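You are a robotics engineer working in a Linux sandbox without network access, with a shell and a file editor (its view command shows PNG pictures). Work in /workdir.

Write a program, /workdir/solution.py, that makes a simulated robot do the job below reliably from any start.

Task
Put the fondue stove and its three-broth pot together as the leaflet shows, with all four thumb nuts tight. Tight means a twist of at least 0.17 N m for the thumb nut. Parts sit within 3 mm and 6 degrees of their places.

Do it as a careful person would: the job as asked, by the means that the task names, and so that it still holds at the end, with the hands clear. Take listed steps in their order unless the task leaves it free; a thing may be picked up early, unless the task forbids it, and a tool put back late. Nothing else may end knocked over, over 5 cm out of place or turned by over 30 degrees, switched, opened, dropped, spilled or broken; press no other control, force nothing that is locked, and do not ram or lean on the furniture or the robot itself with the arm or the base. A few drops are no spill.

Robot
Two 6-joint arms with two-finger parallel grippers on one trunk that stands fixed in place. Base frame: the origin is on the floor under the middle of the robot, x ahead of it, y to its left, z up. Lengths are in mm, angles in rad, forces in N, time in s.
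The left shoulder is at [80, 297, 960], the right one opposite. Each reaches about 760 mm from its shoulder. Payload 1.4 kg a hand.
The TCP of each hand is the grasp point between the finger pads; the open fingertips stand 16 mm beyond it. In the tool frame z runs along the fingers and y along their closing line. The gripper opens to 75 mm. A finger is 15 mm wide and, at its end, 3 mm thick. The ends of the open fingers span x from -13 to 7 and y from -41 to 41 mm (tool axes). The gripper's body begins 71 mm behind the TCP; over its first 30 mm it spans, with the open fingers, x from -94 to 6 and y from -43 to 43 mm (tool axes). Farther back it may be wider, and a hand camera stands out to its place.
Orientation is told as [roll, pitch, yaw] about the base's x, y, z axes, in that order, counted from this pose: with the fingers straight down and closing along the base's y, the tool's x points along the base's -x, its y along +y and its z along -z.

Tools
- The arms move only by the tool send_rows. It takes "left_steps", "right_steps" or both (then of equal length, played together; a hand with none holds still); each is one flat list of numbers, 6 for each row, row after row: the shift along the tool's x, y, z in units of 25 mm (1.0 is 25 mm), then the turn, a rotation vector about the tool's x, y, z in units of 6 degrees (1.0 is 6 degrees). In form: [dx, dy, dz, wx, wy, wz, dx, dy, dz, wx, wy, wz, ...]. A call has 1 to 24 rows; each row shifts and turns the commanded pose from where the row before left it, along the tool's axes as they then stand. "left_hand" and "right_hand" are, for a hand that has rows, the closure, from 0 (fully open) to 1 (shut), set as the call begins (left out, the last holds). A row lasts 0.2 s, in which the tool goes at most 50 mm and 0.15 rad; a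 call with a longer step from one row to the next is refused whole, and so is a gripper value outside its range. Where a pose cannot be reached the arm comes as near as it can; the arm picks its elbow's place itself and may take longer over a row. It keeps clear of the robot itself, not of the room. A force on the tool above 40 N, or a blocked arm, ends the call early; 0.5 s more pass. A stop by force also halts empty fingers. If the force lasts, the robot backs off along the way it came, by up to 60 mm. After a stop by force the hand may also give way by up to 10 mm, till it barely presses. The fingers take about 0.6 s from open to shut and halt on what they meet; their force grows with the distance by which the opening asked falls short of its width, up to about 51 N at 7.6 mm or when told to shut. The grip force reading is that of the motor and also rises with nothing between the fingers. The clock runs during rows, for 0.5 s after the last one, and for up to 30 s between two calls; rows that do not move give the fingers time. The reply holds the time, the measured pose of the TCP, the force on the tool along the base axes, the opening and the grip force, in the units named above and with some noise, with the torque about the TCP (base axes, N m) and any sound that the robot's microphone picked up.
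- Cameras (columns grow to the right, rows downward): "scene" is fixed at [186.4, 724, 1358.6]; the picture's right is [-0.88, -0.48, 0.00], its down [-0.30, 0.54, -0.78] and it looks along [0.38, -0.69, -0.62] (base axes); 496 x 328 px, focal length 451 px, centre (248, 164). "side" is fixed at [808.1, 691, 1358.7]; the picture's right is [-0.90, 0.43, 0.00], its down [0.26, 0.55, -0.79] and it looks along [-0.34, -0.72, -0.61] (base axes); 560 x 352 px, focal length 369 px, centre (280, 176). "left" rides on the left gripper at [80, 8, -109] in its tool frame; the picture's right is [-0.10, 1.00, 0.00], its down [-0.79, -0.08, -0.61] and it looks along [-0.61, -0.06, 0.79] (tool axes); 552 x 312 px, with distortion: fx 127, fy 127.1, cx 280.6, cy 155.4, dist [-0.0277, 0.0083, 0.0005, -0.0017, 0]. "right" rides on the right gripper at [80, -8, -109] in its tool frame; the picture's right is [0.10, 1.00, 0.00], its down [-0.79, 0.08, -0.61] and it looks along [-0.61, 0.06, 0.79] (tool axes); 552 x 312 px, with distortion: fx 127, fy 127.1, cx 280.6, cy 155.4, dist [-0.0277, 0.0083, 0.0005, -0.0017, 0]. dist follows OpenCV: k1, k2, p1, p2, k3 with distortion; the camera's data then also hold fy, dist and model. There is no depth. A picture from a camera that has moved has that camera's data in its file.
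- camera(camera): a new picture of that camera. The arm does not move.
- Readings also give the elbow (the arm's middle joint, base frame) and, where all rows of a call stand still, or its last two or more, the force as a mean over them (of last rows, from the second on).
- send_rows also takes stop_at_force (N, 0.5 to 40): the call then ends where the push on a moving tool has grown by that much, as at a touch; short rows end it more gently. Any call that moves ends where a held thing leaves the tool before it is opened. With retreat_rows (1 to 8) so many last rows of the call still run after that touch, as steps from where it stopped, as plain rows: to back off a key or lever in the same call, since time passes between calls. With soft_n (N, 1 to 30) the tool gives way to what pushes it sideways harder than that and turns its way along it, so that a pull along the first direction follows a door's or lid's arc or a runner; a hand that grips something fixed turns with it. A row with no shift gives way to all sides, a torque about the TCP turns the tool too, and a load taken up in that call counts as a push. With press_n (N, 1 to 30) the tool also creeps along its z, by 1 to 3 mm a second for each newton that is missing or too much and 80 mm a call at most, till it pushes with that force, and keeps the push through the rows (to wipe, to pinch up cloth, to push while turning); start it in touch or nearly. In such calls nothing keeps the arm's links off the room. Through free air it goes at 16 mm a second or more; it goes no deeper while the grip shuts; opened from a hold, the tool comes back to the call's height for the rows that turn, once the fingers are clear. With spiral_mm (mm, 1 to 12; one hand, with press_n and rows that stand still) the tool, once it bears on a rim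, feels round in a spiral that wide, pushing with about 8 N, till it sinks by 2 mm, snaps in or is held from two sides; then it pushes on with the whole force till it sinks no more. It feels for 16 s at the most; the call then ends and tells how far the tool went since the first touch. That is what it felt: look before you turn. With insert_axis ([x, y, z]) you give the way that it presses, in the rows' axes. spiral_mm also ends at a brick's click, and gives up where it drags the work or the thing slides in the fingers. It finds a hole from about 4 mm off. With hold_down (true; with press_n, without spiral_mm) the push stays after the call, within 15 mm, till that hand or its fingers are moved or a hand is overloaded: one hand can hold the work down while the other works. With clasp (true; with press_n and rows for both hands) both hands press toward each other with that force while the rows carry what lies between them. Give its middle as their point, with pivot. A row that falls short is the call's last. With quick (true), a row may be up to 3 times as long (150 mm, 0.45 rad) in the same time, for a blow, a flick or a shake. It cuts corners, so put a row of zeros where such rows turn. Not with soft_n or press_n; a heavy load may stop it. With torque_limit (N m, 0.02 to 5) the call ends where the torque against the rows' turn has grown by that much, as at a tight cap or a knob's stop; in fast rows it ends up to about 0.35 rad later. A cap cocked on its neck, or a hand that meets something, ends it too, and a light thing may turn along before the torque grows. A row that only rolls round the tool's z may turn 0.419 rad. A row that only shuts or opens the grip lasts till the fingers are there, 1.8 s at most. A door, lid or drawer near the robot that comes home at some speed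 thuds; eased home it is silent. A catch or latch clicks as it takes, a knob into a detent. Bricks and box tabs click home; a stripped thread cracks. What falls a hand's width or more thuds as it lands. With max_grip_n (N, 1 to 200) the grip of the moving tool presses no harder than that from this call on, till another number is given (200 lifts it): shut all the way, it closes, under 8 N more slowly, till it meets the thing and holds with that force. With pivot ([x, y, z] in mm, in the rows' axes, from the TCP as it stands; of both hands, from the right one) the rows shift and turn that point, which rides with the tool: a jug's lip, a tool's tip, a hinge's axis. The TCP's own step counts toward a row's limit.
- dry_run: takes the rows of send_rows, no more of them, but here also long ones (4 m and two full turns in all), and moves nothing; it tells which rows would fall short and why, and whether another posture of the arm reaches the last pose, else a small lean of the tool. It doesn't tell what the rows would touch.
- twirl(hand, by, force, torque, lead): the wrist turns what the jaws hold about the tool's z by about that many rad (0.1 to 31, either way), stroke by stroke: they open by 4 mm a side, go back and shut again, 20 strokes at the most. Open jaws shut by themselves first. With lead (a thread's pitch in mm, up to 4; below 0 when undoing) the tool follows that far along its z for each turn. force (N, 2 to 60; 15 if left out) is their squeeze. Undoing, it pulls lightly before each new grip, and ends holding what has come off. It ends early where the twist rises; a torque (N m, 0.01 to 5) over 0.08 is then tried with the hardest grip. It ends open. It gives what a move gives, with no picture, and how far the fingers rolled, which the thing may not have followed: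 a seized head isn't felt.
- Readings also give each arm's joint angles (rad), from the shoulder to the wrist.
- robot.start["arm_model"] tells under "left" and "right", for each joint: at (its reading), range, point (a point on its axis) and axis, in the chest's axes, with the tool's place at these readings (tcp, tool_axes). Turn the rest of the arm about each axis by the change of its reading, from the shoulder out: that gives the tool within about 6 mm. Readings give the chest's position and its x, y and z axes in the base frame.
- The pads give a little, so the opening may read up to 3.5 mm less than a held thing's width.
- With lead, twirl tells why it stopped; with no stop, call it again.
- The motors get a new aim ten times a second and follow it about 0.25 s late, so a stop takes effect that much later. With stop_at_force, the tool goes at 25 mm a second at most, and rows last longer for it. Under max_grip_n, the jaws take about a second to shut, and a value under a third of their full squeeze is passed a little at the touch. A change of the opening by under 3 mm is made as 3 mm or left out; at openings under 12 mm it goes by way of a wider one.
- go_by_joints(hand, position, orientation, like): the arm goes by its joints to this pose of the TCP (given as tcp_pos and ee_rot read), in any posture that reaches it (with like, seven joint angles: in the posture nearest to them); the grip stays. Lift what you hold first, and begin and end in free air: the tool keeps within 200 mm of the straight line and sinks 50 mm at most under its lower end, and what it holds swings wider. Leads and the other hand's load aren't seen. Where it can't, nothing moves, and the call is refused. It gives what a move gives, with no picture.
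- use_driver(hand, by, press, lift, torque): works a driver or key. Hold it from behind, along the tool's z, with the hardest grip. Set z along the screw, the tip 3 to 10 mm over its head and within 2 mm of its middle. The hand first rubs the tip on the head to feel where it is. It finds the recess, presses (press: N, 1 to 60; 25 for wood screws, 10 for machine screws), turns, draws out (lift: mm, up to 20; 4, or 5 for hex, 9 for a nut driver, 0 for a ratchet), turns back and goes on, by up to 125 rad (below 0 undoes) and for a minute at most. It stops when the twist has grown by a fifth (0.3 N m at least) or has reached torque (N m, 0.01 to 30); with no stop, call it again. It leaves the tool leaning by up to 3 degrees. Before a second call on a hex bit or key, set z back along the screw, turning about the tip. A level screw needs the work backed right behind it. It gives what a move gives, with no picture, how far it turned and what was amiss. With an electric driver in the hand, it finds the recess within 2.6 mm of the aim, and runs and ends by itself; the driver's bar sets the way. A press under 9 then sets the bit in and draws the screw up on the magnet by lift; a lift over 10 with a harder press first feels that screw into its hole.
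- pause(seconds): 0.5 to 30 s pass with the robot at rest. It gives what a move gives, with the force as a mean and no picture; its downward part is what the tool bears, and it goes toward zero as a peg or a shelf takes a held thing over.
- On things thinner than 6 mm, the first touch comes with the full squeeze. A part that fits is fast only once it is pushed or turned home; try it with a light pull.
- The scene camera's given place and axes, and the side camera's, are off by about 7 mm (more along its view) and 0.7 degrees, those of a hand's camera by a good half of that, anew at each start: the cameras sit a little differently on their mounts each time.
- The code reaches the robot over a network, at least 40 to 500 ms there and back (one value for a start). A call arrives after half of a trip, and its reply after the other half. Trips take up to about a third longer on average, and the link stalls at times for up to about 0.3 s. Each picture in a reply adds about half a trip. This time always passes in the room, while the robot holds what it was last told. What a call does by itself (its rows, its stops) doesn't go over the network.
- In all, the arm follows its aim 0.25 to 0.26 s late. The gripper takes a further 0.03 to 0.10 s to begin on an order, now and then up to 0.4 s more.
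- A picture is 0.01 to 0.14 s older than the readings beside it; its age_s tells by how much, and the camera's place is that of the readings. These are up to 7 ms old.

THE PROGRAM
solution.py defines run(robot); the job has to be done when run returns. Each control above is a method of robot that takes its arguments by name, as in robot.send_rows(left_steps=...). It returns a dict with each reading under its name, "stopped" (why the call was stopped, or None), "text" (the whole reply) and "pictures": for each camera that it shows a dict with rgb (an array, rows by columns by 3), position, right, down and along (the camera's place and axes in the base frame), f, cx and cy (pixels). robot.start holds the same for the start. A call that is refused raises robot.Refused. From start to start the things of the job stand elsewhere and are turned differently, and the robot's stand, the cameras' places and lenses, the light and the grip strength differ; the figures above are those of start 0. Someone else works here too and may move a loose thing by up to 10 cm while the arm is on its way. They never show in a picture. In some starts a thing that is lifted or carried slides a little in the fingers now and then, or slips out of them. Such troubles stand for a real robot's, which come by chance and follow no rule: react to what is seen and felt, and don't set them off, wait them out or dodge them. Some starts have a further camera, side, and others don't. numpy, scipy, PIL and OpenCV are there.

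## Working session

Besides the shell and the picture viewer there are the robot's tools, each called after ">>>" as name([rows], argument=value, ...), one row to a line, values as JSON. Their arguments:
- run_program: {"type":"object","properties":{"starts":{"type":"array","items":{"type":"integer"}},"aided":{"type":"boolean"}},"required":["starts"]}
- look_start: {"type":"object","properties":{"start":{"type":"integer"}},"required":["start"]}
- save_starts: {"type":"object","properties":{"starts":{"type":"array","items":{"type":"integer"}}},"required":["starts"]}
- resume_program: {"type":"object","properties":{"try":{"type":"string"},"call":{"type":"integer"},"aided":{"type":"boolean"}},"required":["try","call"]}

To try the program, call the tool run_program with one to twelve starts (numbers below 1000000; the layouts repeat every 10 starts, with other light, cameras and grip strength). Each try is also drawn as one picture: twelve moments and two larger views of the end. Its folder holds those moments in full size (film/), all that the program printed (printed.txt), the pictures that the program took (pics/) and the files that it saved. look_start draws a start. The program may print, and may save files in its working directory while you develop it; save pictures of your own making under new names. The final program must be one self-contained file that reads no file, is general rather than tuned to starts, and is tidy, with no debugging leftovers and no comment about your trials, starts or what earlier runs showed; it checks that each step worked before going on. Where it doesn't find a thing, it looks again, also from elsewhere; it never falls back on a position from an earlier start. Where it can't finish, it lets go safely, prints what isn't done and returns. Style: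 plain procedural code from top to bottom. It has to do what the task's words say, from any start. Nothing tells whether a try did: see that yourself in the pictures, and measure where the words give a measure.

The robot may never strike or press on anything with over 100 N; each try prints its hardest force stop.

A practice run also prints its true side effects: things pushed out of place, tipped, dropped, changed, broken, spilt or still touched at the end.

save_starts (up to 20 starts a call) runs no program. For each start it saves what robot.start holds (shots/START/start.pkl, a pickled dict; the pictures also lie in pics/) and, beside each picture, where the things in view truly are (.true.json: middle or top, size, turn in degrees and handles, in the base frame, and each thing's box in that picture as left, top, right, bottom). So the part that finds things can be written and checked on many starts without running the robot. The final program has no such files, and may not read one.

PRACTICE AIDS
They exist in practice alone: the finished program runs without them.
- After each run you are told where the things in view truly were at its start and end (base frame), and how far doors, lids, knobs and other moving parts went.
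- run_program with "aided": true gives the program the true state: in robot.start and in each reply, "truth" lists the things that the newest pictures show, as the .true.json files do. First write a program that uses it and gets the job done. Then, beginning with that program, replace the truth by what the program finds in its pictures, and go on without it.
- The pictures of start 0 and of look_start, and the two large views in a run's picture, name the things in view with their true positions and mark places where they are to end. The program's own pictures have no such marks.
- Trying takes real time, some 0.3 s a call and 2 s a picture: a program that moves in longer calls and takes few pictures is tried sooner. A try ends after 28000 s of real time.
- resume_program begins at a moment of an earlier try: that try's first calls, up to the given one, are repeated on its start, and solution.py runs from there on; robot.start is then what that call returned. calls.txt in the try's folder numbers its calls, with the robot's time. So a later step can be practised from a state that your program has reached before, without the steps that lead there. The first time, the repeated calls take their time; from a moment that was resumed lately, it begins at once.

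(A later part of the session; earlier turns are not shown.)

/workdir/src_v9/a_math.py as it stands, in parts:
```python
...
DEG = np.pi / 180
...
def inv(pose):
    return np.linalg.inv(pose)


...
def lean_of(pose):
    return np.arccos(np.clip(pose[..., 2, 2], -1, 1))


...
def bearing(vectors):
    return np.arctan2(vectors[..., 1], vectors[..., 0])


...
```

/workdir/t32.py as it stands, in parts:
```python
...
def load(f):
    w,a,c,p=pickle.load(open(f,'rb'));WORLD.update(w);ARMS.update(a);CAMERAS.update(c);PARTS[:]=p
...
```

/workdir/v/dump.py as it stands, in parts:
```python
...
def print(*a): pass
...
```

View /workdir/v/m.png

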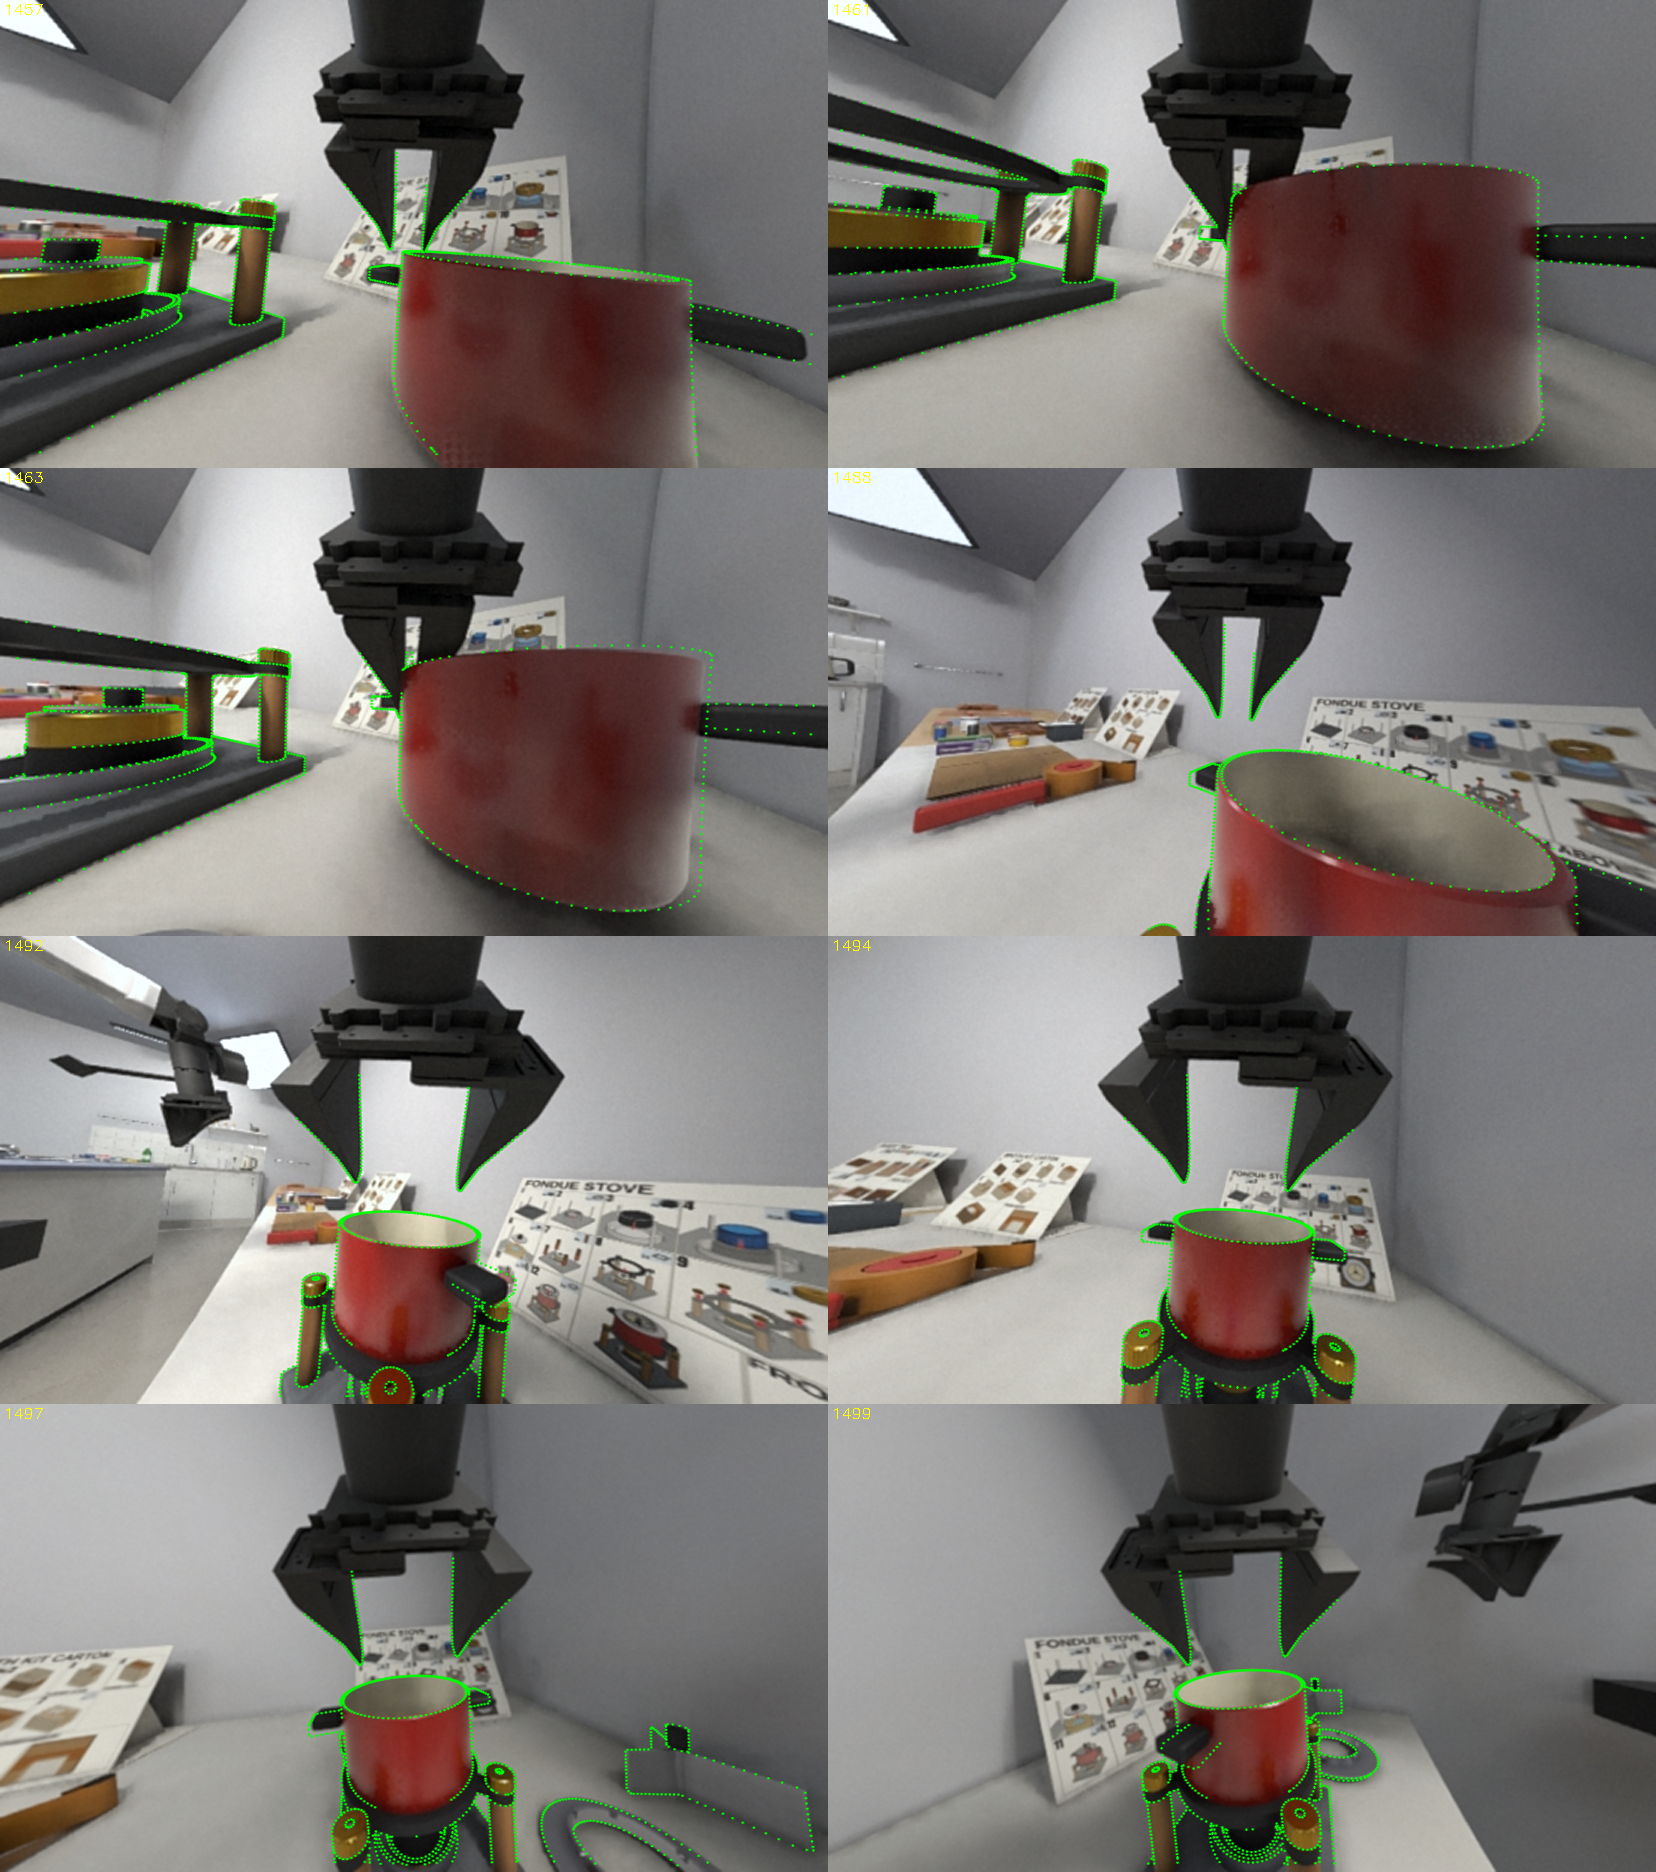

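```bash
cd /workdir; cat src/g_plan.py
```

```text
# ---------------------------------------------------------------- planning

COURSES = np.arange(36) * 10 * DEG
TILTS = np.arange(0, 71, 5) * DEG
RING_PREMIUM = 2


def skin(shape):
    """Points all over a shape."""
    points = []
    for solid in shape:
        points += [np.linspace(a, b, int(norm(b - a) / 5) + 2) for a, b in solid.get("edges", ())]
        for a, b in zip(solid.get("profile", ())[:-1], solid.get("profile", ())[1:]):
            for radius, z in np.linspace(a, b, int(norm(b - a) / 10) + 2):
                angles = np.linspace(0, 2 * np.pi, int(1.2 * radius) + 5, endpoint=False)
                points.append(solid["at"] + UP * z + radius * heading(angles))
    return np.unique(np.concatenate(points).round(1), axis=0)


SKINS = {kind: skin(shape) for kind, shape in SHAPES.items()}


def hand_blocks(arm, opening, load=None):
    """The convex solids of a hand, and of the part that it holds, in the tool's frame."""
    blocks = [block(solid["corners"] + (0, side * opening / 2, 0), "blind") for side in (-1, 1) for solid in FINGERS[side]]
    blocks += HAND + HAND_CAMERA[SIDES[arm["name"]]]
    if load:
        points = apply(load["offset"], SKINS[load["kind"]])
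        ways = np.array(np.meshgrid(*[(-1, 0, 1)] * 3)).reshape(3, -1).T @ load["offset"][:3, :3].T
        blocks.append(block(points[np.unique((points @ ways.T).argmax(0))], "blind"))
    return blocks


def clearances(poses, blocks, things, far=25.0):
    """How near the blocks come, at each of the poses, to each of the things; far at the most."""
    result = np.full((len(poses), len(things)), far)
    corners = np.concatenate([solid["corners"] for solid in blocks])
    low, high = corners.min(0) - far, corners.max(0) + far
    floor = (poses[:, 2, :3] @ corners.T).min(1) + poses[:, 2, 3] - far
    for k, thing in enumerate(things):
        points = apply(pose_of(thing), SKINS[thing["kind"]])
        near = np.flatnonzero((floor < points[:, 2].max()) & (norm(poses[:, :2, 3] - points[:, :2].mean(0)) < 330))
        local = ((points - poses[near, None, :3, 3]) @ poses[near, :3, :3]).astype(np.float32)
        rows, columns = np.nonzero(np.all((local > low) & (local < high), -1) & (points[:, 2] > floor[near, None]))
        local = local[rows, columns].T
        apart = np.min([(solid["planes"][:, :3] @ local + solid["planes"][:, 3:]).max(0) for solid in blocks], 0)
        np.minimum.at(result[:, k], near[rows], apart)
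    return result


def strain(arm, poses):
    """The cost of the arm's posture for each of the poses: it grows near full stretch and near the joints' stops."""
    cost = np.full(poses.shape[:-2], np.inf)
    near = norm(poses[..., :3, 3] - 240 * poses[..., :3, 2] - arm["points"][1]) < 620
    if near.any():
        angles, miss = solve(arm, poses[near])
        _, points, axes = forward(arm, angles)
        upper, lower = (np.cross(points[:, k + 1] - points[:, k], axes[:, 1]) for k in (1, 2))
        slack = norm(upper) + norm(lower) - norm(upper + lower)
        room = np.minimum(angles - arm["range"][0], arm["range"][1] - angles).min(1) / DEG
        cost[near] = np.where((miss < 0.3) & (slack > 6) & (room > 3), 12 * np.exp(-slack / 16) + 3 * np.exp(-room / 8), np.inf)
    return cost


def headroom(points):
    """How far points lie above the table or, where they are over it, above the base's plate."""
    on_base = apply(inv(pose_of(PARTS[0])), points)
    return points[..., 2] - TABLE - 18 * (np.abs(on_base[..., :2]).max(-1) < 87.5)


def trespass(poses, blocks):
    """The cost of coming near the ground or the robot's stand, or of reaching out beyond the patch where the parts lay."""
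    tips, hand = (poses[:, None, :3, 3] + np.concatenate([solid["corners"] for solid in solids]) @ np.swapaxes(poses[:, :3, :3], 1, 2)
                  for solids in (blocks[0:4:3], blocks[2:6:3] + blocks[6:10]))
    low, high = WORLD["patch"]
    beyond = np.max([3 * (low[1] + 15 - hand[..., 1]), hand[..., 1] - high[1] - 40, hand[..., 0] - high[0]], (0, 2))
    height, off_stand = headroom(hand).min(1), np.maximum(hand[..., 0] - 190, hand[..., 2] - 970).min(1) > 0
    clear = (height > 8) & (headroom(tips).min(1) > 0.3) & off_stand
    return np.where(clear, 0.03 * np.maximum(beyond, 0) + 3 * np.exp(-height / 8), np.inf)


def room_needed(thing, own):
    """Small parts that stand loose are given a wide berth; the part in question and the stove need less."""
    return -1.0 if thing is own else 0.0 if on_stove(thing) else 7.0 if thing["kind"] == "leg" else 3.0


def on_stove(part):
    return part["kind"] == "base" or part["carrier"] is PARTS[0]


def pose_costs(arm, poses, opening, things, own, rise):
    """What it costs to come down by rise to each of the poses; infinite where the hand would touch something."""
    cost = np.maximum(strain(arm, poses), strain(arm, shifted(poses, UP * rise)))
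    blocks, possible = hand_blocks(arm, opening), np.isfinite(cost)
    apart = np.min([clearances(shifted(poses[possible], UP * z), blocks, things) for z in (0, 18, 40)], 0)
    spare = apart - [room_needed(thing, own) for thing in things]
    weights = np.array([2 if thing is own else 4 for thing in things])
    cost[possible] += trespass(poses[possible], blocks) + np.where(spare > 0, weights * np.exp(-np.abs(spare) / 4), np.inf).sum(1)
    return cost


def grips_of(grip, tilts=TILTS):
    """The ways to hold a part, as TCP poses in its frame: by course, tilt and side."""
    course, tilt, side = np.meshgrid(COURSES, tilts, [-1, 1] if "wall" in grip else [0], indexing="ij")
    bite = 16 - min((grip["top"] - grip["low"]) / 2, 14)
    place = np.stack([-bite * np.sin(tilt) - np.cos(tilt), side * grip.get("wall", 0),
                      grip["low"] + 16 * np.cos(tilt) + 7 * np.abs(np.sin(tilt))], -1)
    return frame(axes=rot(np.multiply.outer(course, UP))) @ frame(place, aimed(0, tilt))


def hooks_of(edge, top):
    """The TCP's poses round a point on the table, with the shut fingertips just behind an edge that lies so far beyond it.

    A hand that lies flat reaches farthest; rolled, it keeps its camera off the table."""
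    course, tilt, roll = np.meshgrid(COURSES, TILTS, np.radians([0, -55, 55]), indexing="ij")
    slope = np.tan(tilt + np.abs(roll) / 7)
    depth = np.clip(10 / (slope + 0.1), 3, 7)
    tip = np.stack([edge + 5 + depth * slope, 0 * tilt, top - depth], -1)
    corner = np.stack([0 * roll + 7, -3.8 * np.sign(roll), 0 * roll + 16], -1)
    hand = frame(tip, aimed(0, tilt) @ rot(np.multiply.outer(roll, UP))) @ frame(-corner)
    return frame(axes=rot(np.multiply.outer(course, UP))) @ hand


HOLDS = {kind: grips_of(grip) for kind, grip in GRIPS.items()}

# For parts that have fallen over: the holds that can stand them up, the ends that may come on top,
# and the angles by which the jaws may shut aslant.
RIGHTINGS = {
    "tin": dict(holds=grips_of(dict(low=22, top=33), np.radians([-115, -90, -65, -45, -40, -35, 45, 50, 55, 65, 90, 115])),
                ends=[np.eye(4)], slants=[0]),
    "leg": dict(holds=grips_of(dict(low=52, top=63), np.radians([-80, -70, -60, -50, -40, -30, 30, 40, 50, 55, 60, 65])),
                ends=[np.eye(4), frame((0, 0, 80), rot((np.pi, 0, 0)))], slants=np.radians([0, -20, 20, -40, 40])),
}


def lying(part):
    return part["kind"] in LYING and abs(pose_of(part)[2, 2]) < 0.6


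def upside_down(part):
    """Both faces of a nut look alike, but its thread starts at one only: the wrong way up, it slides down its rod."""
    return part["kind"] == "nut" and on_stove(part) and norm(np.abs(part["offset"][:3, 3]) - (67, 67, NUT_DOWN - 2)) < 5.2


def known_parts(*but):
    return [part for part in PARTS if part["found"] and not any(part is other for other in but)]


def repetition(poses):
    """The cost of poses that are like those already tried for this step."""
    return sum(2 * np.exp(-(norm((poses - tried)[..., :3, 3]) / 25) ** 2 - (norm((poses - tried)[..., :3, 2]) / 0.25) ** 2)
               for tried in WORLD["tried"])


def pick_costs(part, holds, opening=None):
    """By arm, the cost of each way to take hold of a part where it is."""
    poses = pose_of(part) @ holds
    extra = 0.6 * (160 * DEG - lean_of(poses)) ** 2 + repetition(poses)
    return {name: pose_costs(arm, poses, opening or GRIPS[part["kind"]]["opening"], known_parts(), part, 45) + extra
            for name, arm in ARMS.items()}


def place_costs(part, holds, goal, rise):
    """By arm, the cost of each way to hold a part at a goal."""
    return {name: pose_costs(arm, goal @ holds, GRIPS[part["kind"]]["opening"], known_parts(part), part, rise)
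            for name, arm in ARMS.items()}


def least(costs):
    return min(cost.min() for cost in costs.values())


def cheapest(plans):
    return min(plans, key=lambda plan: plan["cost"], default={"cost": np.inf})


def best_of(poses, cost):
    return poses[np.unravel_index(cost.argmin(), cost.shape)]


def best_transfer(part, holds, picks, places, goal, period):
    """The cheapest grip that serves at both ends; the goal may be turned by any multiple of the period."""
    plans = []
    for name, place in places.items():
        for turn in range(0, len(COURSES), max(period // 10, 1)):
            cost = picks[name] + np.roll(place, -turn, 0)
            plans.append({"cost": cost.min(), "move": "park", "part": part, "arm": ARMS[name], "grip": best_of(holds, cost),
                          "goal": goal @ upright(0, 0, 0, COURSES[turn])})
    return cheapest(plans)


def resampled(track, marks, wanted):
    return np.stack([np.interp(wanted, marks, angles) for angles in track.T], 1)


def paced(arm, track, pace):
    """The same track of joint angles in steps of at most so many mm."""
    poses = tool(arm, track)
    steps = gap(poses[1:], poses[:-1])
    marks = np.r_[0, np.cumsum(np.maximum(norm(steps[:, :3]), 280 * norm(steps[:, 3:])) + 1e-6)]
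    return resampled(track, marks, np.linspace(0, marks[-1], int(marks[-1] / pace) + 2)[1:])


def hazards(arm, poses):
    """What it costs a hand to pass through each of the poses.

    A part is best carried low, over the bare table and away from its edges, where a fall does the least harm."""
    part, margin = arm["load"], 6.5 if arm["load"] else 4
    blocks = hand_blocks(arm, max(arm["width"], arm["opening"]), part)
    spare = clearances(poses, blocks, known_parts(part), 6.25 * margin).min(1)
    cost = 0.1 * np.minimum(strain(arm, poses), 10) + np.minimum(trespass(poses, blocks), 500) / 30
    if part:
        places = (poses @ part["offset"])[:, :3, 3]
        height = (poses[:, 2, :3] @ blocks[-1]["corners"].T).min(1) + poses[:, 2, 3] - TABLE
        cost += 0.0012 * np.maximum(height, 0) + 0.004 * np.maximum(outside(places) + reach_of(part), 0)
        cost += 0.12 * np.exp(-np.maximum(room_round(places, part) - reach_of(part), 0) / 20)
        spare = np.minimum(spare, 1.2 * height)
    return cost + 5 * (np.exp(-spare / margin) - np.exp(-6.25))


def low_way(arm, start, goal):
    """The cheapest chain of poses through a grid that spreads to both sides of the straight way, and up."""
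    climb = (goal - start)[2, 3]
    steps = int(round(climb / 20))
    line = np.concatenate([[start], between([start, shifted(goal, -climb * UP)], 20)])
    cells = np.stack(np.meshgrid(range(len(line)), range(-7, 8), range(min(steps, 0), max(steps, 0) + 7)), -1).reshape(-1, 3)
    aside = heading(bearing((goal - start)[:3, 3]) + 90 * DEG)
    poses = shifted(line[cells[:, 0]], 20 * (cells[:, 1:2] * aside + cells[:, 2:] * UP))
    cost, pairs = 0.03 + hazards(arm, poses), cKDTree(cells).query_pairs(1.8, output_type="ndarray").T
    graph = sparse.csr_matrix((norm(cells[pairs[0]] - cells[pairs[1]]) * cost[pairs].mean(0), tuple(pairs)), (len(cells),) * 2)
    first, last = (norm(cells - cell).argmin() for cell in ((0, 0, 0), (len(line) - 1, 0, steps)))
    onward, chain = sparse.csgraph.dijkstra(graph, False, last, True)[1], [first]
    while chain[-1] != last:
        chain.append(onward[chain[-1]])
    poses = np.concatenate([poses[chain[:-1]], [goal]])
    poses[1:-1, :3, 3] = (poses[:-2] + 2 * poses[1:-1] + poses[2:])[:, :3, 3] / 4
    return list(poses)


def high_way(arm, start, goal, rise, pull):
    """Up, over and down again; the high part is drawn toward the shoulder by pull."""
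    top = max(start[2, 3], goal[2, 3]) + rise
    ends = [[pose, shifted(pose, UP * min(top - pose[2, 3], 90 - pull / 2)),
             shifted(pose, UP * (top - pose[2, 3]) + pull * heading(bearing(arm["points"][0] - pose[:3, 3])))]
            for pose in (start, goal)]
    return ends[0] + ends[1][::-1]


def route(arm, goal):
    """A track of joint angles to the goal, as clear of the parts as can be. What is out of reach on the way is cut short."""
    start, last, best = tool(arm), solve(arm, goal)[0], (np.inf, None)
    ways = [(0, low_way(arm, start, shifted(goal, 12 * UP)) + [goal])] if arm["load"] else []
    ways += [(0.004 * (rise + pull), high_way(arm, start, goal, rise, pull))
             for rise in (0, 30, 60, 100, 150, 200) for pull in (0, 50, 110)]
    for cost, way in ways:
        if cost < best[0]:
            track, miss = solve(arm, between(way, 15), arm["angles"])
            track = np.vstack([arm["angles"], track[miss < 1], last])
            cost += hazards(arm, tool(arm, paced(arm, track, 15))).sum() + 0.1 * np.sum(miss >= 1)
            best = min(best, (cost, track), key=lambda pair: pair[0])
    return paced(arm, best[1], 20 if arm["load"] else 30)


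def room_round(places, *but):
    """How far places on the table are from the nearest part."""
    return cKDTree(np.concatenate([apply(pose_of(other), SKINS[other["kind"]])[:, :2]
                                   for other in known_parts(*but)])).query(places[:, :2])[0]


def outside(places):
    """How far places lie outside the patch where the parts lay; nothing is known of what stands there."""
    return (places[:, :2] @ WORLD["hull"][:, :2].T + WORLD["hull"][:, 2]).max(1)


def free_spots(part, reach, cost_of):
    """A few places on the table with so much room round them, well apart and the cheapest first."""
    spots = lattice(*WORLD["patch"], 10)[:, :2]
    spots = spots[outside(spots) < -0.7 * reach]
    room = room_round(spots, part) - reach
    costs = np.where(room > 8, cost_of(spots) + 3 * np.exp(-room / 30), np.inf)
    chosen = []
    while len(chosen) < 8 and np.isfinite(costs.min()):
        chosen.append(spots[costs.argmin()])
        costs[norm(spots - chosen[-1]) < 55] = np.inf
    return [np.r_[spot, 0] for spot in chosen]


def reach_of(part):
    return norm(SKINS[part["kind"]][:, :2]).max()


def stretch_cost(spots, costs, easy=400):
    """A rough cost for getting at spots with the arm that has the best of the given costs."""
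    arm = ARMS[min(costs, key=lambda name: costs[name].min())]
    return ((norm(spots - arm["points"][0, :2]) - easy) / 150) ** 2


def best_relay(part, picks, places, goal):
    """The cheapest way to set a part down at a spot from which another grip takes it on to its goal.

    A nut may also rest on the ring: up there a hand can lie flatter than on the table, and so reaches farther with it."""
    holds, period, plans = HOLDS[part["kind"]], KINDS[part["kind"]]["period"], []
    spots = free_spots(part, reach_of(part), lambda spots: stretch_cost(spots, picks) + stretch_cost(spots, places))
    if part["kind"] == "nut":
        spots += list(apply(pose_of(named("ring")[0]), 66.5 * heading(COURSES[::9])) * [1, 1, 0] + NUT_DOWN * UP)
    for spot in spots:
        there = place_costs(part, holds, shifted(STANDING, spot), 45)
        for turn in range(period // 10 or 1):
            turned = {name: np.roll(cost, -turn, 0) for name, cost in there.items()}
            plans.append(best_transfer(part, holds, picks, turned, upright(*spot, COURSES[turn]) @ STANDING, period))
            plans[-1]["cost"] += best_transfer(part, holds, turned, places, goal, period)["cost"] + 1 + RING_PREMIUM * (spot[2] > 0)
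    return cheapest(plans)


def due_seat():
    return next((seat for seat in WORLD["seats"] if not seat["done"]), WORLD["seats"][-1])


def place_of(seat):
    """The pose that a seat asks of its part; in a stack, as near to the stove's axis as the part below allows."""
    pose = pose_of(PARTS[0]) @ seat["offset"]
    if seat["on"] != "base":
        pose[:2, 3] += 0.7 * (pose_of(named(seat["on"])[0]) - pose)[:2, 3]
    return pose


def best_hook(part):
    """The cheapest way to hook the fingertips into a hollow part, or behind a fallen leg, and pull it nearer."""
    facts, pulls = GRIPS[part["kind"]], -45 * heading(COURSES)
    hooks = hooks_of(2, facts["width"]) if lying(part) else hooks_of(facts["width"] / 2 - facts["wall"], facts["top"])
    hooks = inv(pose_of(part)) @ upright(*middle_of(part)[:2], TABLE) @ hooks
    room = np.min([room_round(middle_of(part) + share * pulls, part) for share in (0.5, 1)], 0)
    room -= KINDS[part["kind"]]["foot"] + 15 * lying(part)
    plans = []
    for name, cost in pick_costs(part, hooks, 3).items():
        nearer = pulls @ heading(bearing(ARMS[name]["points"][0] - middle_of(part)))
        cost = cost + np.where((room > 8) & (nearer > 25), 10 - nearer / 10, np.inf)[:, None, None] + [0, 2, 2]
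        grip = best_of(hooks, cost)
        press = -5 * UP * (lean_of(pose_of(part) @ grip) < 123 * DEG)
        plans.append({"cost": cost.min(), "move": "shove", "part": part, "arm": ARMS[name], "grip": grip,
                      "path": [press, press + 1.1 * pulls[cost.min((1, 2)).argmin()]]})
    return cheapest(plans)


def pushes(part, tip, path, extra):
    """The cheapest plan for each arm to set the shut fingertips at a point beside a part and take them along a path."""
    poses = frame(tip, aimed(COURSES[:, None], TILTS)) @ frame((-4, 0, -16))
    grips, ends = inv(pose_of(part)) @ poses, shifted(poses, path[-1] - path[0])
    for name, cost in pick_costs(part, grips, 3).items():
        cost = cost + pose_costs(ARMS[name], ends, 3, known_parts(part), part, 40) + extra
        yield {"cost": cost.min(), "move": "shove", "part": part, "arm": ARMS[name], "grip": best_of(grips, cost), "path": path}


def best_toppling(nut):
    """The cheapest way to push over a nut that stands on its rim; if that can be, so that its lower face comes on top."""
    plans = []
    for side in (1, -1):
        way = side * heading(bearing(pose_of(nut)[:3, 2]))
        extra = 3 * (1 - side) + 30 * np.exp(-room_round(middle_of(nut) + 25 * way[None], nut)[0] / 8)
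        plans += pushes(nut, middle_of(nut) - 19 * way + 5 * UP, [0 * UP, 30 * way + 4 * UP], extra)
    return cheapest(plans)


def best_sweep(leg):
    """The cheapest way to roll or slide a fallen leg to where the fingers have more room beside it, or nearer."""
    course, lengths, plans = bearing(pose_of(leg)[:3, 2]), np.arange(0, 65, 5), []
    line = middle_of(leg) + np.outer([-30, 0, 30], heading(course))
    for quarter, way in enumerate(heading(course + COURSES[::9])):
        places = line + np.multiply.outer(lengths, way)[:, None]
        room = room_round(places.reshape(-1, 3), leg).reshape(-1, 3).min(1)
        reach = np.min([norm(places[:, 1, :2] - arm["points"][0, :2]) for arm in ARMS.values()], 0)
        worth = np.minimum(room, 45) - 0.4 * np.maximum(reach, 420) - np.maximum(outside(places[:, 1]), -20)
        gains = (worth - worth[0]) * (np.minimum.accumulate(room) > min(room[0], 14) - 2)
        tips = line - 16 * way if quarter % 2 else [line[1] - 47 * way]
        for tip in tips if gains.max() > 6 else ():
            plans += pushes(leg, tip + 11 * UP, [-11 * UP, (5 + lengths[gains.argmax()]) * way - 11 * UP], 10 - gains.max() / 4)
    return cheapest(plans)


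def best_laying(nut):
    """The cheapest way to take a nut off its rod and stand it on its rim, with room to push it over."""
    holds = HOLDS["nut"]
    picks, plans = pick_costs(nut, holds), []
    for spot in free_spots(nut, 35, lambda spots: stretch_cost(spots, picks, 360)):
        for goal in (upright(*spot, yaw) @ LYING["nut"] for yaw in COURSES[::3]):
            places = {name: cost + 20 * np.abs((goal @ holds)[..., 2, 1]) for name, cost in place_costs(nut, holds, goal, 45).items()}
            plans.append(best_transfer(nut, holds, picks, places, goal, 0))
    return cheapest(plans)


def swung(part, grips, slant):
    """A part's pose after jaws that shut aslant have turned it about the place where they hold it."""
    pivots = frame((pose_of(part) @ grips)[..., :3, 3])
    return pivots @ upright(0, 0, 0, slant) @ inv(pivots) @ pose_of(part)


def best_righting(part):
    """The cheapest way to stand a fallen part up; failing that, to lay it where and how that can be done."""
    kind, ways = part["kind"], []
    holds = RIGHTINGS[kind]["holds"]
    for end in RIGHTINGS[kind]["ends"]:
        for slant in RIGHTINGS[kind]["slants"]:
            grips = inv(pose_of(part)) @ swung(part, end @ holds, slant) @ end @ holds
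            costs = pick_costs(part, grips, GRIPS[kind]["opening"] + 40 * abs(slant))
            ways.append(({name: cost + 6 * abs(slant) for name, cost in costs.items()}, {"end": end, "slant": slant}))
    picks = min((costs for costs, _ in ways), key=least)
    stands = [shifted(STANDING, spot) for spot in free_spots(part, reach_of(part) + 3, lambda spots: stretch_cost(spots, picks, 520))]
    stands = [(place_costs(part, holds, goal, 45), goal) for goal in stands]
    plans = [{**best_transfer(part, holds, costs, *stand, 0), **way} for costs, way in ways for stand in stands]
    for spot in free_spots(part, 42, lambda spots: stretch_cost(spots, picks, 330))[:4] if cheapest(plans)["cost"] > 12 else ():
        goals = [upright(*spot, yaw) @ LYING[kind] for yaw in COURSES[::3]]
        there = [place_costs(part, holds, goal, 45) for goal in goals]
        onward = [cheapest(best_transfer(part, holds, costs, *stand, 0) for stand in stands)["cost"] for costs in there]
        for k, goal in enumerate(goals):
            plan = cheapest({**best_transfer(part, holds, costs, there[k], goal, 360), **way} for costs, way in ways)
            plans.append({**plan, "cost": plan["cost"] + min(onward[k], onward[k - 6 * (kind == "leg")]) + 3})
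    return cheapest(plans)


def best_move(parts, seat):
    """The cheapest next move of one of the parts toward a seat: straight there, by way of the table or nearer on a hook."""
    if lying(parts[0]):
        plan = cheapest(map(best_righting if seat["kind"] in RIGHTINGS else best_toppling, parts))
        if plan["cost"] > 25 and seat["kind"] == "leg":
            plan = cheapest([plan, *map(best_hook, parts), *map(best_sweep, parts)])
        return plan
    if upside_down(parts[0]):
        return best_laying(parts[0])
    kind, goal = seat["kind"], place_of(seat)
    places = {name: cost + strain(ARMS[name], goal @ HOLDS[kind])
              for name, cost in place_costs(parts[0], HOLDS[kind], goal, seat["entry"] + 18).items()}
    picks = [pick_costs(part, HOLDS[kind]) for part in parts]
    plan = cheapest({**best_transfer(part, HOLDS[kind], costs, places, goal, KINDS[kind]["period"]), "move": "fit"}
                    for part, costs in zip(parts, picks))
    costs, part = min(zip(picks, parts), key=lambda pair: least(pair[0]))
    if plan["cost"] > 8 and np.isfinite(least(costs)):
        plan = cheapest([plan, best_relay(part, costs, places, goal)])
    if least(costs) > 8 and "wall" in GRIPS[kind] and not on_stove(part):
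        plan = cheapest([plan, best_hook(part)])
    return plan


def best_clearing(parts, seat, largest):
    """The cheapest way to take away a part, with a foot of at most that radius, that stands in the way of the next move."""
    hindrances = []
    for other in known_parts(*parts):
        if not on_stove(other) and not lying(other) and KINDS[other["kind"]]["foot"] <= largest:
            other["found"] = False
            hindrances.append((best_move(parts, seat), other))
            other["found"] = True
    plans = []
    for freed, other in sorted(hindrances, key=lambda pair: pair[0]["cost"])[:2]:
        if not np.isfinite(freed["cost"]):
            break
        holds, offset = HOLDS[other["kind"]], other["offset"]
        picks = pick_costs(other, holds)
        busy = [middle_of(other), middle_of(freed["part"]), freed.get("goal", offset)[:3, 3]]
        for spot in free_spots(other, reach_of(other), lambda spots: stretch_cost(spots, picks)
                               + sum(20 * np.exp(-norm(spots - place[:2]) / 60) for place in busy))[:4]:
            goal = other["offset"] = shifted(STANDING, spot)
            plans.append(best_transfer(other, holds, picks, place_costs(other, holds, goal, 45), goal, 0))
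            plans[-1]["cost"] = 0.5 * plans[-1]["cost"] + best_move(parts, seat)["cost"]
            other["offset"] = offset
    return cheapest(plans)


def best_parking(arm):
    """The pose on the table in which a hand can most easily leave what it holds."""
    part = arm["load"]
    spots = free_spots(part, reach_of(part), lambda spots: ((norm(spots - arm["points"][0, :2]) - 450) / 150) ** 2)
    goals = np.array([part["came_from"]] + [upright(*spot, yaw) @ STANDING for spot in spots for yaw in COURSES])
    cost = pose_costs(arm, goals @ inv(part["offset"]), GRIPS[part["kind"]]["opening"], known_parts(part), part, 45)
    return goals[(cost + 2 * (np.arange(len(goals)) > 0)).argmin()]


def turning_pose(nut):
    """The pose at which the fingers take a nut on its rod, however far down it is."""
    return shifted(pose_of(nut), UP * (NUT_DOWN + 2.5 - nut["offset"][2, 3]))


def best_strokes(nut):
    """The arm, the first grip and the angle of the strokes that turn a nut on its rod farthest for the least cost."""
    plans, poses = [], turning_pose(nut) @ HOLDS["nut"]
    for name, cost in place_costs(nut, HOLDS["nut"], turning_pose(nut), 33).items():
        room = clearances(poses.reshape(-1, 4, 4), HAND + HAND_CAMERA[SIDES[name]], known_parts()).min(1)
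        cost = cost + 15 * np.maximum(7 - room, 0).reshape(cost.shape)
        for count in range(3, 14):
            along = np.array([np.roll(cost, k, 0) for k in range(count)])
            total = (along.mean(0) + along.max(0)) / 2 + 35 / count + 3 * TILTS[:, None] ** 4 + repetition(poses) / 2
            plans.append({"cost": total.min(), "arm": ARMS[name], "span": COURSES[count - 1], "grip": best_of(HOLDS["nut"], total)})
    return cheapest(plans)


# ---------------------------------------------------------------- getting about

# Where the hands wait: x, y, z, course and tilt in degrees.
HOMES = {"left": (270, 420, 1020, 15, 12), "right": (290, -320, 1020, 0, 12)}


def station(x, y, z, course, tilt):
    return frame((x, y, z), aimed(course * DEG, tilt * DEG))


def lead(arm, goal, opening=None):
    """Takes a hand to a pose in free air."""
    for _ in range(3):
        follow({arm["name"]: route(arm, goal)}, opening=opening)
        if norm(gap(goal, tool(arm)) * LEVER) < 40:
            return
    check(False, f"the {arm['name']} hand falls short")


def send_home(arm):
    home = station(*HOMES[arm["name"]])
    if norm(gap(home, tool(arm)) * LEVER) > 40:
        lead(arm, home)


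def travel(arm, goal, opening=None):
    """Takes a hand to a pose in free air; the other hand goes out of its way first, unless it grips something."""
    for other in ARMS.values():
        if other is not arm and other["opening"] > 0:
            send_home(other)
    lead(arm, goal, opening)


def rise(arm, height):
    """Lifts a hand straight up, as far as it can follow."""
    poses = shifted(tool(arm), np.outer(np.linspace(height, 0, 8), UP))
    glide({arm["name"]: [poses[np.argmax(solve(arm, poses, arm["angles"])[1] < 1)]]}, pace=12)
```

```bash
cd /workdir; export OMP_NUM_THREADS=1 OPENBLAS_NUM_THREADS=1; cat dev.py; cat > t86.py <<'E'
# pot grips: angle between the grip point and the nearest handle, tilt, width, true turn on shutting
exec(open('dev.py').read())
for d in sorted(glob.glob('runs/0[23]*_start*')):
  if not os.path.exists(d+'/seen.pkl') or int(os.path.basename(d)[:3])<21: continue
  notes=[l.split() for l in open(d+'/notes.txt')]
  sh=[int(w[0]) for w in notes if w[1:3]==['shut','pot']]
  if not sh: continue
  S=pickle.load(open(d+'/seen.pkl','rb'));L=pickle.load(open(d+'/log.pkl','rb'))
  def ty(n):
    t=[t for t in L[n][2].get('truth') or [] if 'pot' in t['name']];return t[0]['yaw'] if t else np.nan
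  for n in sh:
    h=max(int(w[0]) for w in notes if w[1:3]==['hover','pot'] and int(w[0])<n)
    wd=[w[2] for w in notes if w[1]=='width' and int(w[0])<=n][-1]
    P=[P for k,P,*_ in S[h]['things'] if k=='pot'][0];T=S[n]['tool'];g=inv(P)@T
    a=(bearing(g[:3,3])/DEG+90)%180-90; way=np.sign(np.cross(g[:3,3],g[:3,2])[2])
    print(os.path.basename(d),n,f"from handle {a*way:.0f} tilt {180-lean_of(g)/DEG:.0f} width {wd} turned {(ty(n)-ty(h)+90)%180-90:.0f}")
E
python t86.py
```

```text
import pickle,glob,json,sys,time,os
SRC=sorted(glob.glob('/workdir/src/*.py'))
for f in SRC: exec(compile(open(f).read(),f,'exec'))
np.set_printoptions(precision=2,suppress=True,linewidth=170)
NAMES={'steel drip dish':'dish','black burner cup':'cup','blue fuel tin':'tin','brass flame cover':'cover','snuffer lid':'snuffer','wooden leg':'leg','black support ring':'ring','red enamel pot':'pot','three-way divider':'divider','splash guard':'guard','thumb nut':'nut'}
BASES=[(551,-50),(601,0),(651,0),(651,-100),(601,-100),(601,-150),(501,-50),(601,-50),(601,-50),(501,-100)]
def truth(i):
    T=[('base',upright(*BASES[i%10],TABLE))]
    for f in sorted(glob.glob(f'shots/{i%10}/pics/*.true.json')+glob.glob(f'shots/{i%10+10}/pics/*.true.json')):
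        for t in json.load(open(f))['things']:
            k=NAMES[t['name']];P=upright(*t['centre'][:2],TABLE,t['yaw']*DEG)
            if k=='divider': P=P@upright(0,-16.5,0,np.pi/2)
            if not any(kk==k and norm(PP[:3,3]-P[:3,3])<5 for kk,PP in T): T.append((k,P))
    return T
def draw(view,things=None,s=2,flip=True):
    im=cv2.resize(np.clip(view['rgb'],0,255).astype(np.uint8)[...,::-1],None,fx=s,fy=s,interpolation=cv2.INTER_CUBIC)
    if things:
        e=expected_edges(view,things,range(len(things)))
        for p in e['pixel']: cv2.circle(im,tuple(int(round(x*16)) for x in (p+.5)*s-.5),10 if s<4 else 16,(0,255,0),-1,cv2.LINE_AA,4)
    return im[::-1,::-1].copy() if flip and view['focal'][0]<200 else im
def grid(ims,cols,out='v/m.png'):
    h=max(i.shape[0] for i in ims);w=max(i.shape[1] for i in ims);rows=-(-len(ims)//cols)
    M=np.zeros((h*rows,w*cols,3),np.uint8)
    for k,i in enumerate(ims): M[k//cols*h:k//cols*h+i.shape[0],k%cols*w:k%cols*w+i.shape[1]]=i
    cv2.imwrite(out,M)
def loadlog(run):
    L=pickle.load(open(f'runs/{run}/log.pkl','rb'))
    F={c:sorted(glob.glob(f'runs/{run}/pics/*_{c}.png'),key=lambda f:int(os.path.basename(f).split('_')[0])) for c in('left','right','scene','side')}
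    for n,(name,k,r) in enumerate(L):
        for c,p in r.get('pictures',{}).items():
            p['file']=F[c].pop(0)
            if 'rgb' not in p: p['rgb']=cv2.imread(p['file'])[...,::-1]
    return L
class Replay:
    Refused=RuntimeError
    def __init__(s,L): s.L=L;s.start=L[0][2];s.n=0
    def __getattr__(s,name):
        def f(**k):
            s.n+=1
            if s.n>=len(s.L) or s.L[s.n][0]!=name: raise SystemExit(f'replay ends at {s.n}')
            return s.L[s.n][2]
        return f
def views_of(L):
    """take the views of a log in turn"""
    R=Replay(L);connect(R);start_tracking(R.start);yield None
    for n in range(1,len(L)):
        if L[n][0]=='camera':
            R.n=n-1;v=take_view(L[n][1]['camera']);v['n']=n;yield v
        elif 'left_tcp_pos' in L[n][2]: take_readings(L[n][2])
def scatter(groups,xr,yr,title='',size=200):
    im=np.full((size,size,3),255,np.uint8);f=lambda x,y:(int((x-xr[0])/(xr[1]-xr[0])*size),int(size-(y-yr[0])/(yr[1]-yr[0])*size))
    cv2.line(im,f(xr[0],0),f(xr[1],0),(200,)*3);cv2.line(im,f(0,yr[0]),f(0,yr[1]),(200,)*3);cv2.rectangle(im,(0,0),(size-1,size-1),(0,0,0))
    for X,c in zip(groups,((0,0,255),(255,0,0),(0,160,0),(0,0,0))):
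        for x,y in X: cv2.circle(im,f(x,y),1,c,-1)
    cv2.putText(im,title,(3,12),0,.4,(0,0,0));return im
021_start50 1203 from handle -52 tilt 45 width 4.9 turned -2
021_start51 1172 from handle -52 tilt 45 width 4.9 turned -1
021_start52 1420 from handle -32 tilt 55 width 6.2 turned -4
021_start53 1467 from handle -42 tilt 55 width 7.0 turned 5
021_start54 1235 from handle -32 tilt 45 width 4.6 turned -2
021_start55 1161 from handle -52 tilt 45 width 4.9 turned 2
021_start56 1142 from handle 48 tilt 45 width 5.5 turned 2
021_start57 1230 from handle -32 tilt 50 width 5.5 turned -2
021_start58 1250 from handle -32 tilt 50 width 5.0 turned -2
021_start62 1400 from handle -31 tilt 56 width 6.8 turned 6
021_start62 1424 from handle -42 tilt 55 width 6.8 turned 5
021_start67 1214 from handle -31 tilt 50 width 5.6 turned -3
022_start70 1125 from handle -41 tilt 40 width 5.1 turned 1
022_start72 1399 from handle -32 tilt 55 width 6.2 turned -4
022_start74 1326 from handle -32 tilt 45 width 4.8 turned -2
022_start75 1148 from handle -51 tilt 45 width 4.8 turned 0
022_start76 993 from handle 49 tilt 45 width 5.4 turned 4
022_start77 1287 from handle -29 tilt 50 width 5.7 turned -2
022_start77 1307 from handle -52 tilt 45 width 5.1 turned -2
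022_start78 1237 from handle -31 tilt 50 width 5.4 turned -1
022_start79 1004 from handle -31 tilt 35 width 3.8 turned 0
022_start80 1135 from handle -42 tilt 40 width 5.3 turned -1
023_start86 212 from handle -63 tilt 50 width 6.3 turned nan
023_start88 230 from handle -29 tilt 50 width 5.2 turned -2
023_start88 255 from handle -33 tilt 44 width 4.4 turned -1
023_start90 184 from handle -41 tilt 31 width 4.8 turned -2Traceback (most recent call last):
  File "/workdir/t86.py", line 13, in <module>
    wd=[w[2] for w in notes if w[1]=='width' and int(w[0])<=n][-1]
                               ~^^^
IndexError: list index out of range
```

```bash
cd /workdir; export OMP_NUM_THREADS=1 OPENBLAS_NUM_THREADS=1; sed -i "s/wd=\[w\[2\] for w in notes if w\[1\]=='width' and int(w\[0\])<=n\]\[-1\]/wd=(['?']+[w[2] for w in notes if w[1]=='width' and int(w[0])<=n])[-1]/; s/<21: continue/<24: continue/" t86.py; python t86.py; python t77.py 030 2>&1 | tail -14
```

```text
024_start100 1168 from handle -41 tilt 40 width 5.3 turned -1
024_start101 1551 from handle -52 tilt 45 width 4.7 turned -1
024_start103 1457 from handle -41 tilt 56 width 6.5 turned 5
024_start106 1170 from handle 48 tilt 45 width 5.8 turned 2
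024_start92 1520 from handle -32 tilt 56 width 6.6 turned -5
024_start93 1639 from handle -20 tilt 55 width 6.7 turned -13
024_start94 1501 from handle -29 tilt 45 width 4.6 turned -2
024_start97 1260 from handle -31 tilt 50 width 5.4 turned -2
024_start98 1301 from handle -30 tilt 50 width 5.6 turned -3
025_start113 1458 from handle -42 tilt 56 width 6.8 turned 4
025_start115 1283 from handle -51 tilt 46 width 4.5 turned -1
025_start116 1109 from handle 49 tilt 45 width 5.5 turned 3
025_start117 1330 from handle -31 tilt 50 width 5.3 turned -2
025_start117 1349 from handle -55 tilt 45 width 5.1 turned -1
030_start101 base 1.7 ring 1.0 pot true 1 bel 0.8 1.3 1.3 1.3 | div true 1 bel 1.5 1.3
030_start109 base -0.9 ring 0.0 pot true 0 bel 0.7 0.6 0.7 0.7 | div true 1 bel 2.7 1.5
030_start112 base 10.7 ring 9.0 pot true -10 bel -2.0 -3.1 -3.4 -6.4 | div true -5 bel -0.2 -3.5
030_start114 base 1.6 ring 0.0 pot true 1 bel 0.2 0.4 0.4 0.4 | div true 1 bel 2.1 2.0
030_start118 base -1.2 ring -1.0 pot true 0 bel 0.5 0.1 0.2 0.2 | div true 1 bel 1.0 1.0
030_start50 base -0.3 ring 1.0 pot true 0 bel 1.5 1.2 1.3 1.3 | div true 0 bel 0.1 0.4
030_start55 base 0.1 ring 1.0 pot true -1 bel 0.1 0.2 0.4 0.1 | div true -2 bel 0.4 -0.2
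030_start71 base 1.4 ring 1.0 pot true 3 bel 1.6 2.5 2.5 2.6 | div true 1 bel -0.4 0.2
030_start73 base -1.0 ring -2.0 pot true -1 bel -2.7 -2.8 -2.8 -2.5 | div true 0 bel -1.5 -0.4
030_start77 base -1.9 ring -1.0 pot true -1 bel -1.5 -1.6 -1.5 -1.5 | div true -1 bel -0.2 -0.7
030_start95 base 0.3 ring 1.0 pot true -2 bel -1.9 -2.1 -1.9 -1.9 | div true -1 bel -0.4 -0.5Traceback (most recent call last):
  File "/workdir/t86.py", line 13, in <module>
    wd=(['?']+[w[2] for w in notes if w[1]=='width' and int(w[0])<=n])[-1]
                                      ~^^^
IndexError: list index out of range
```

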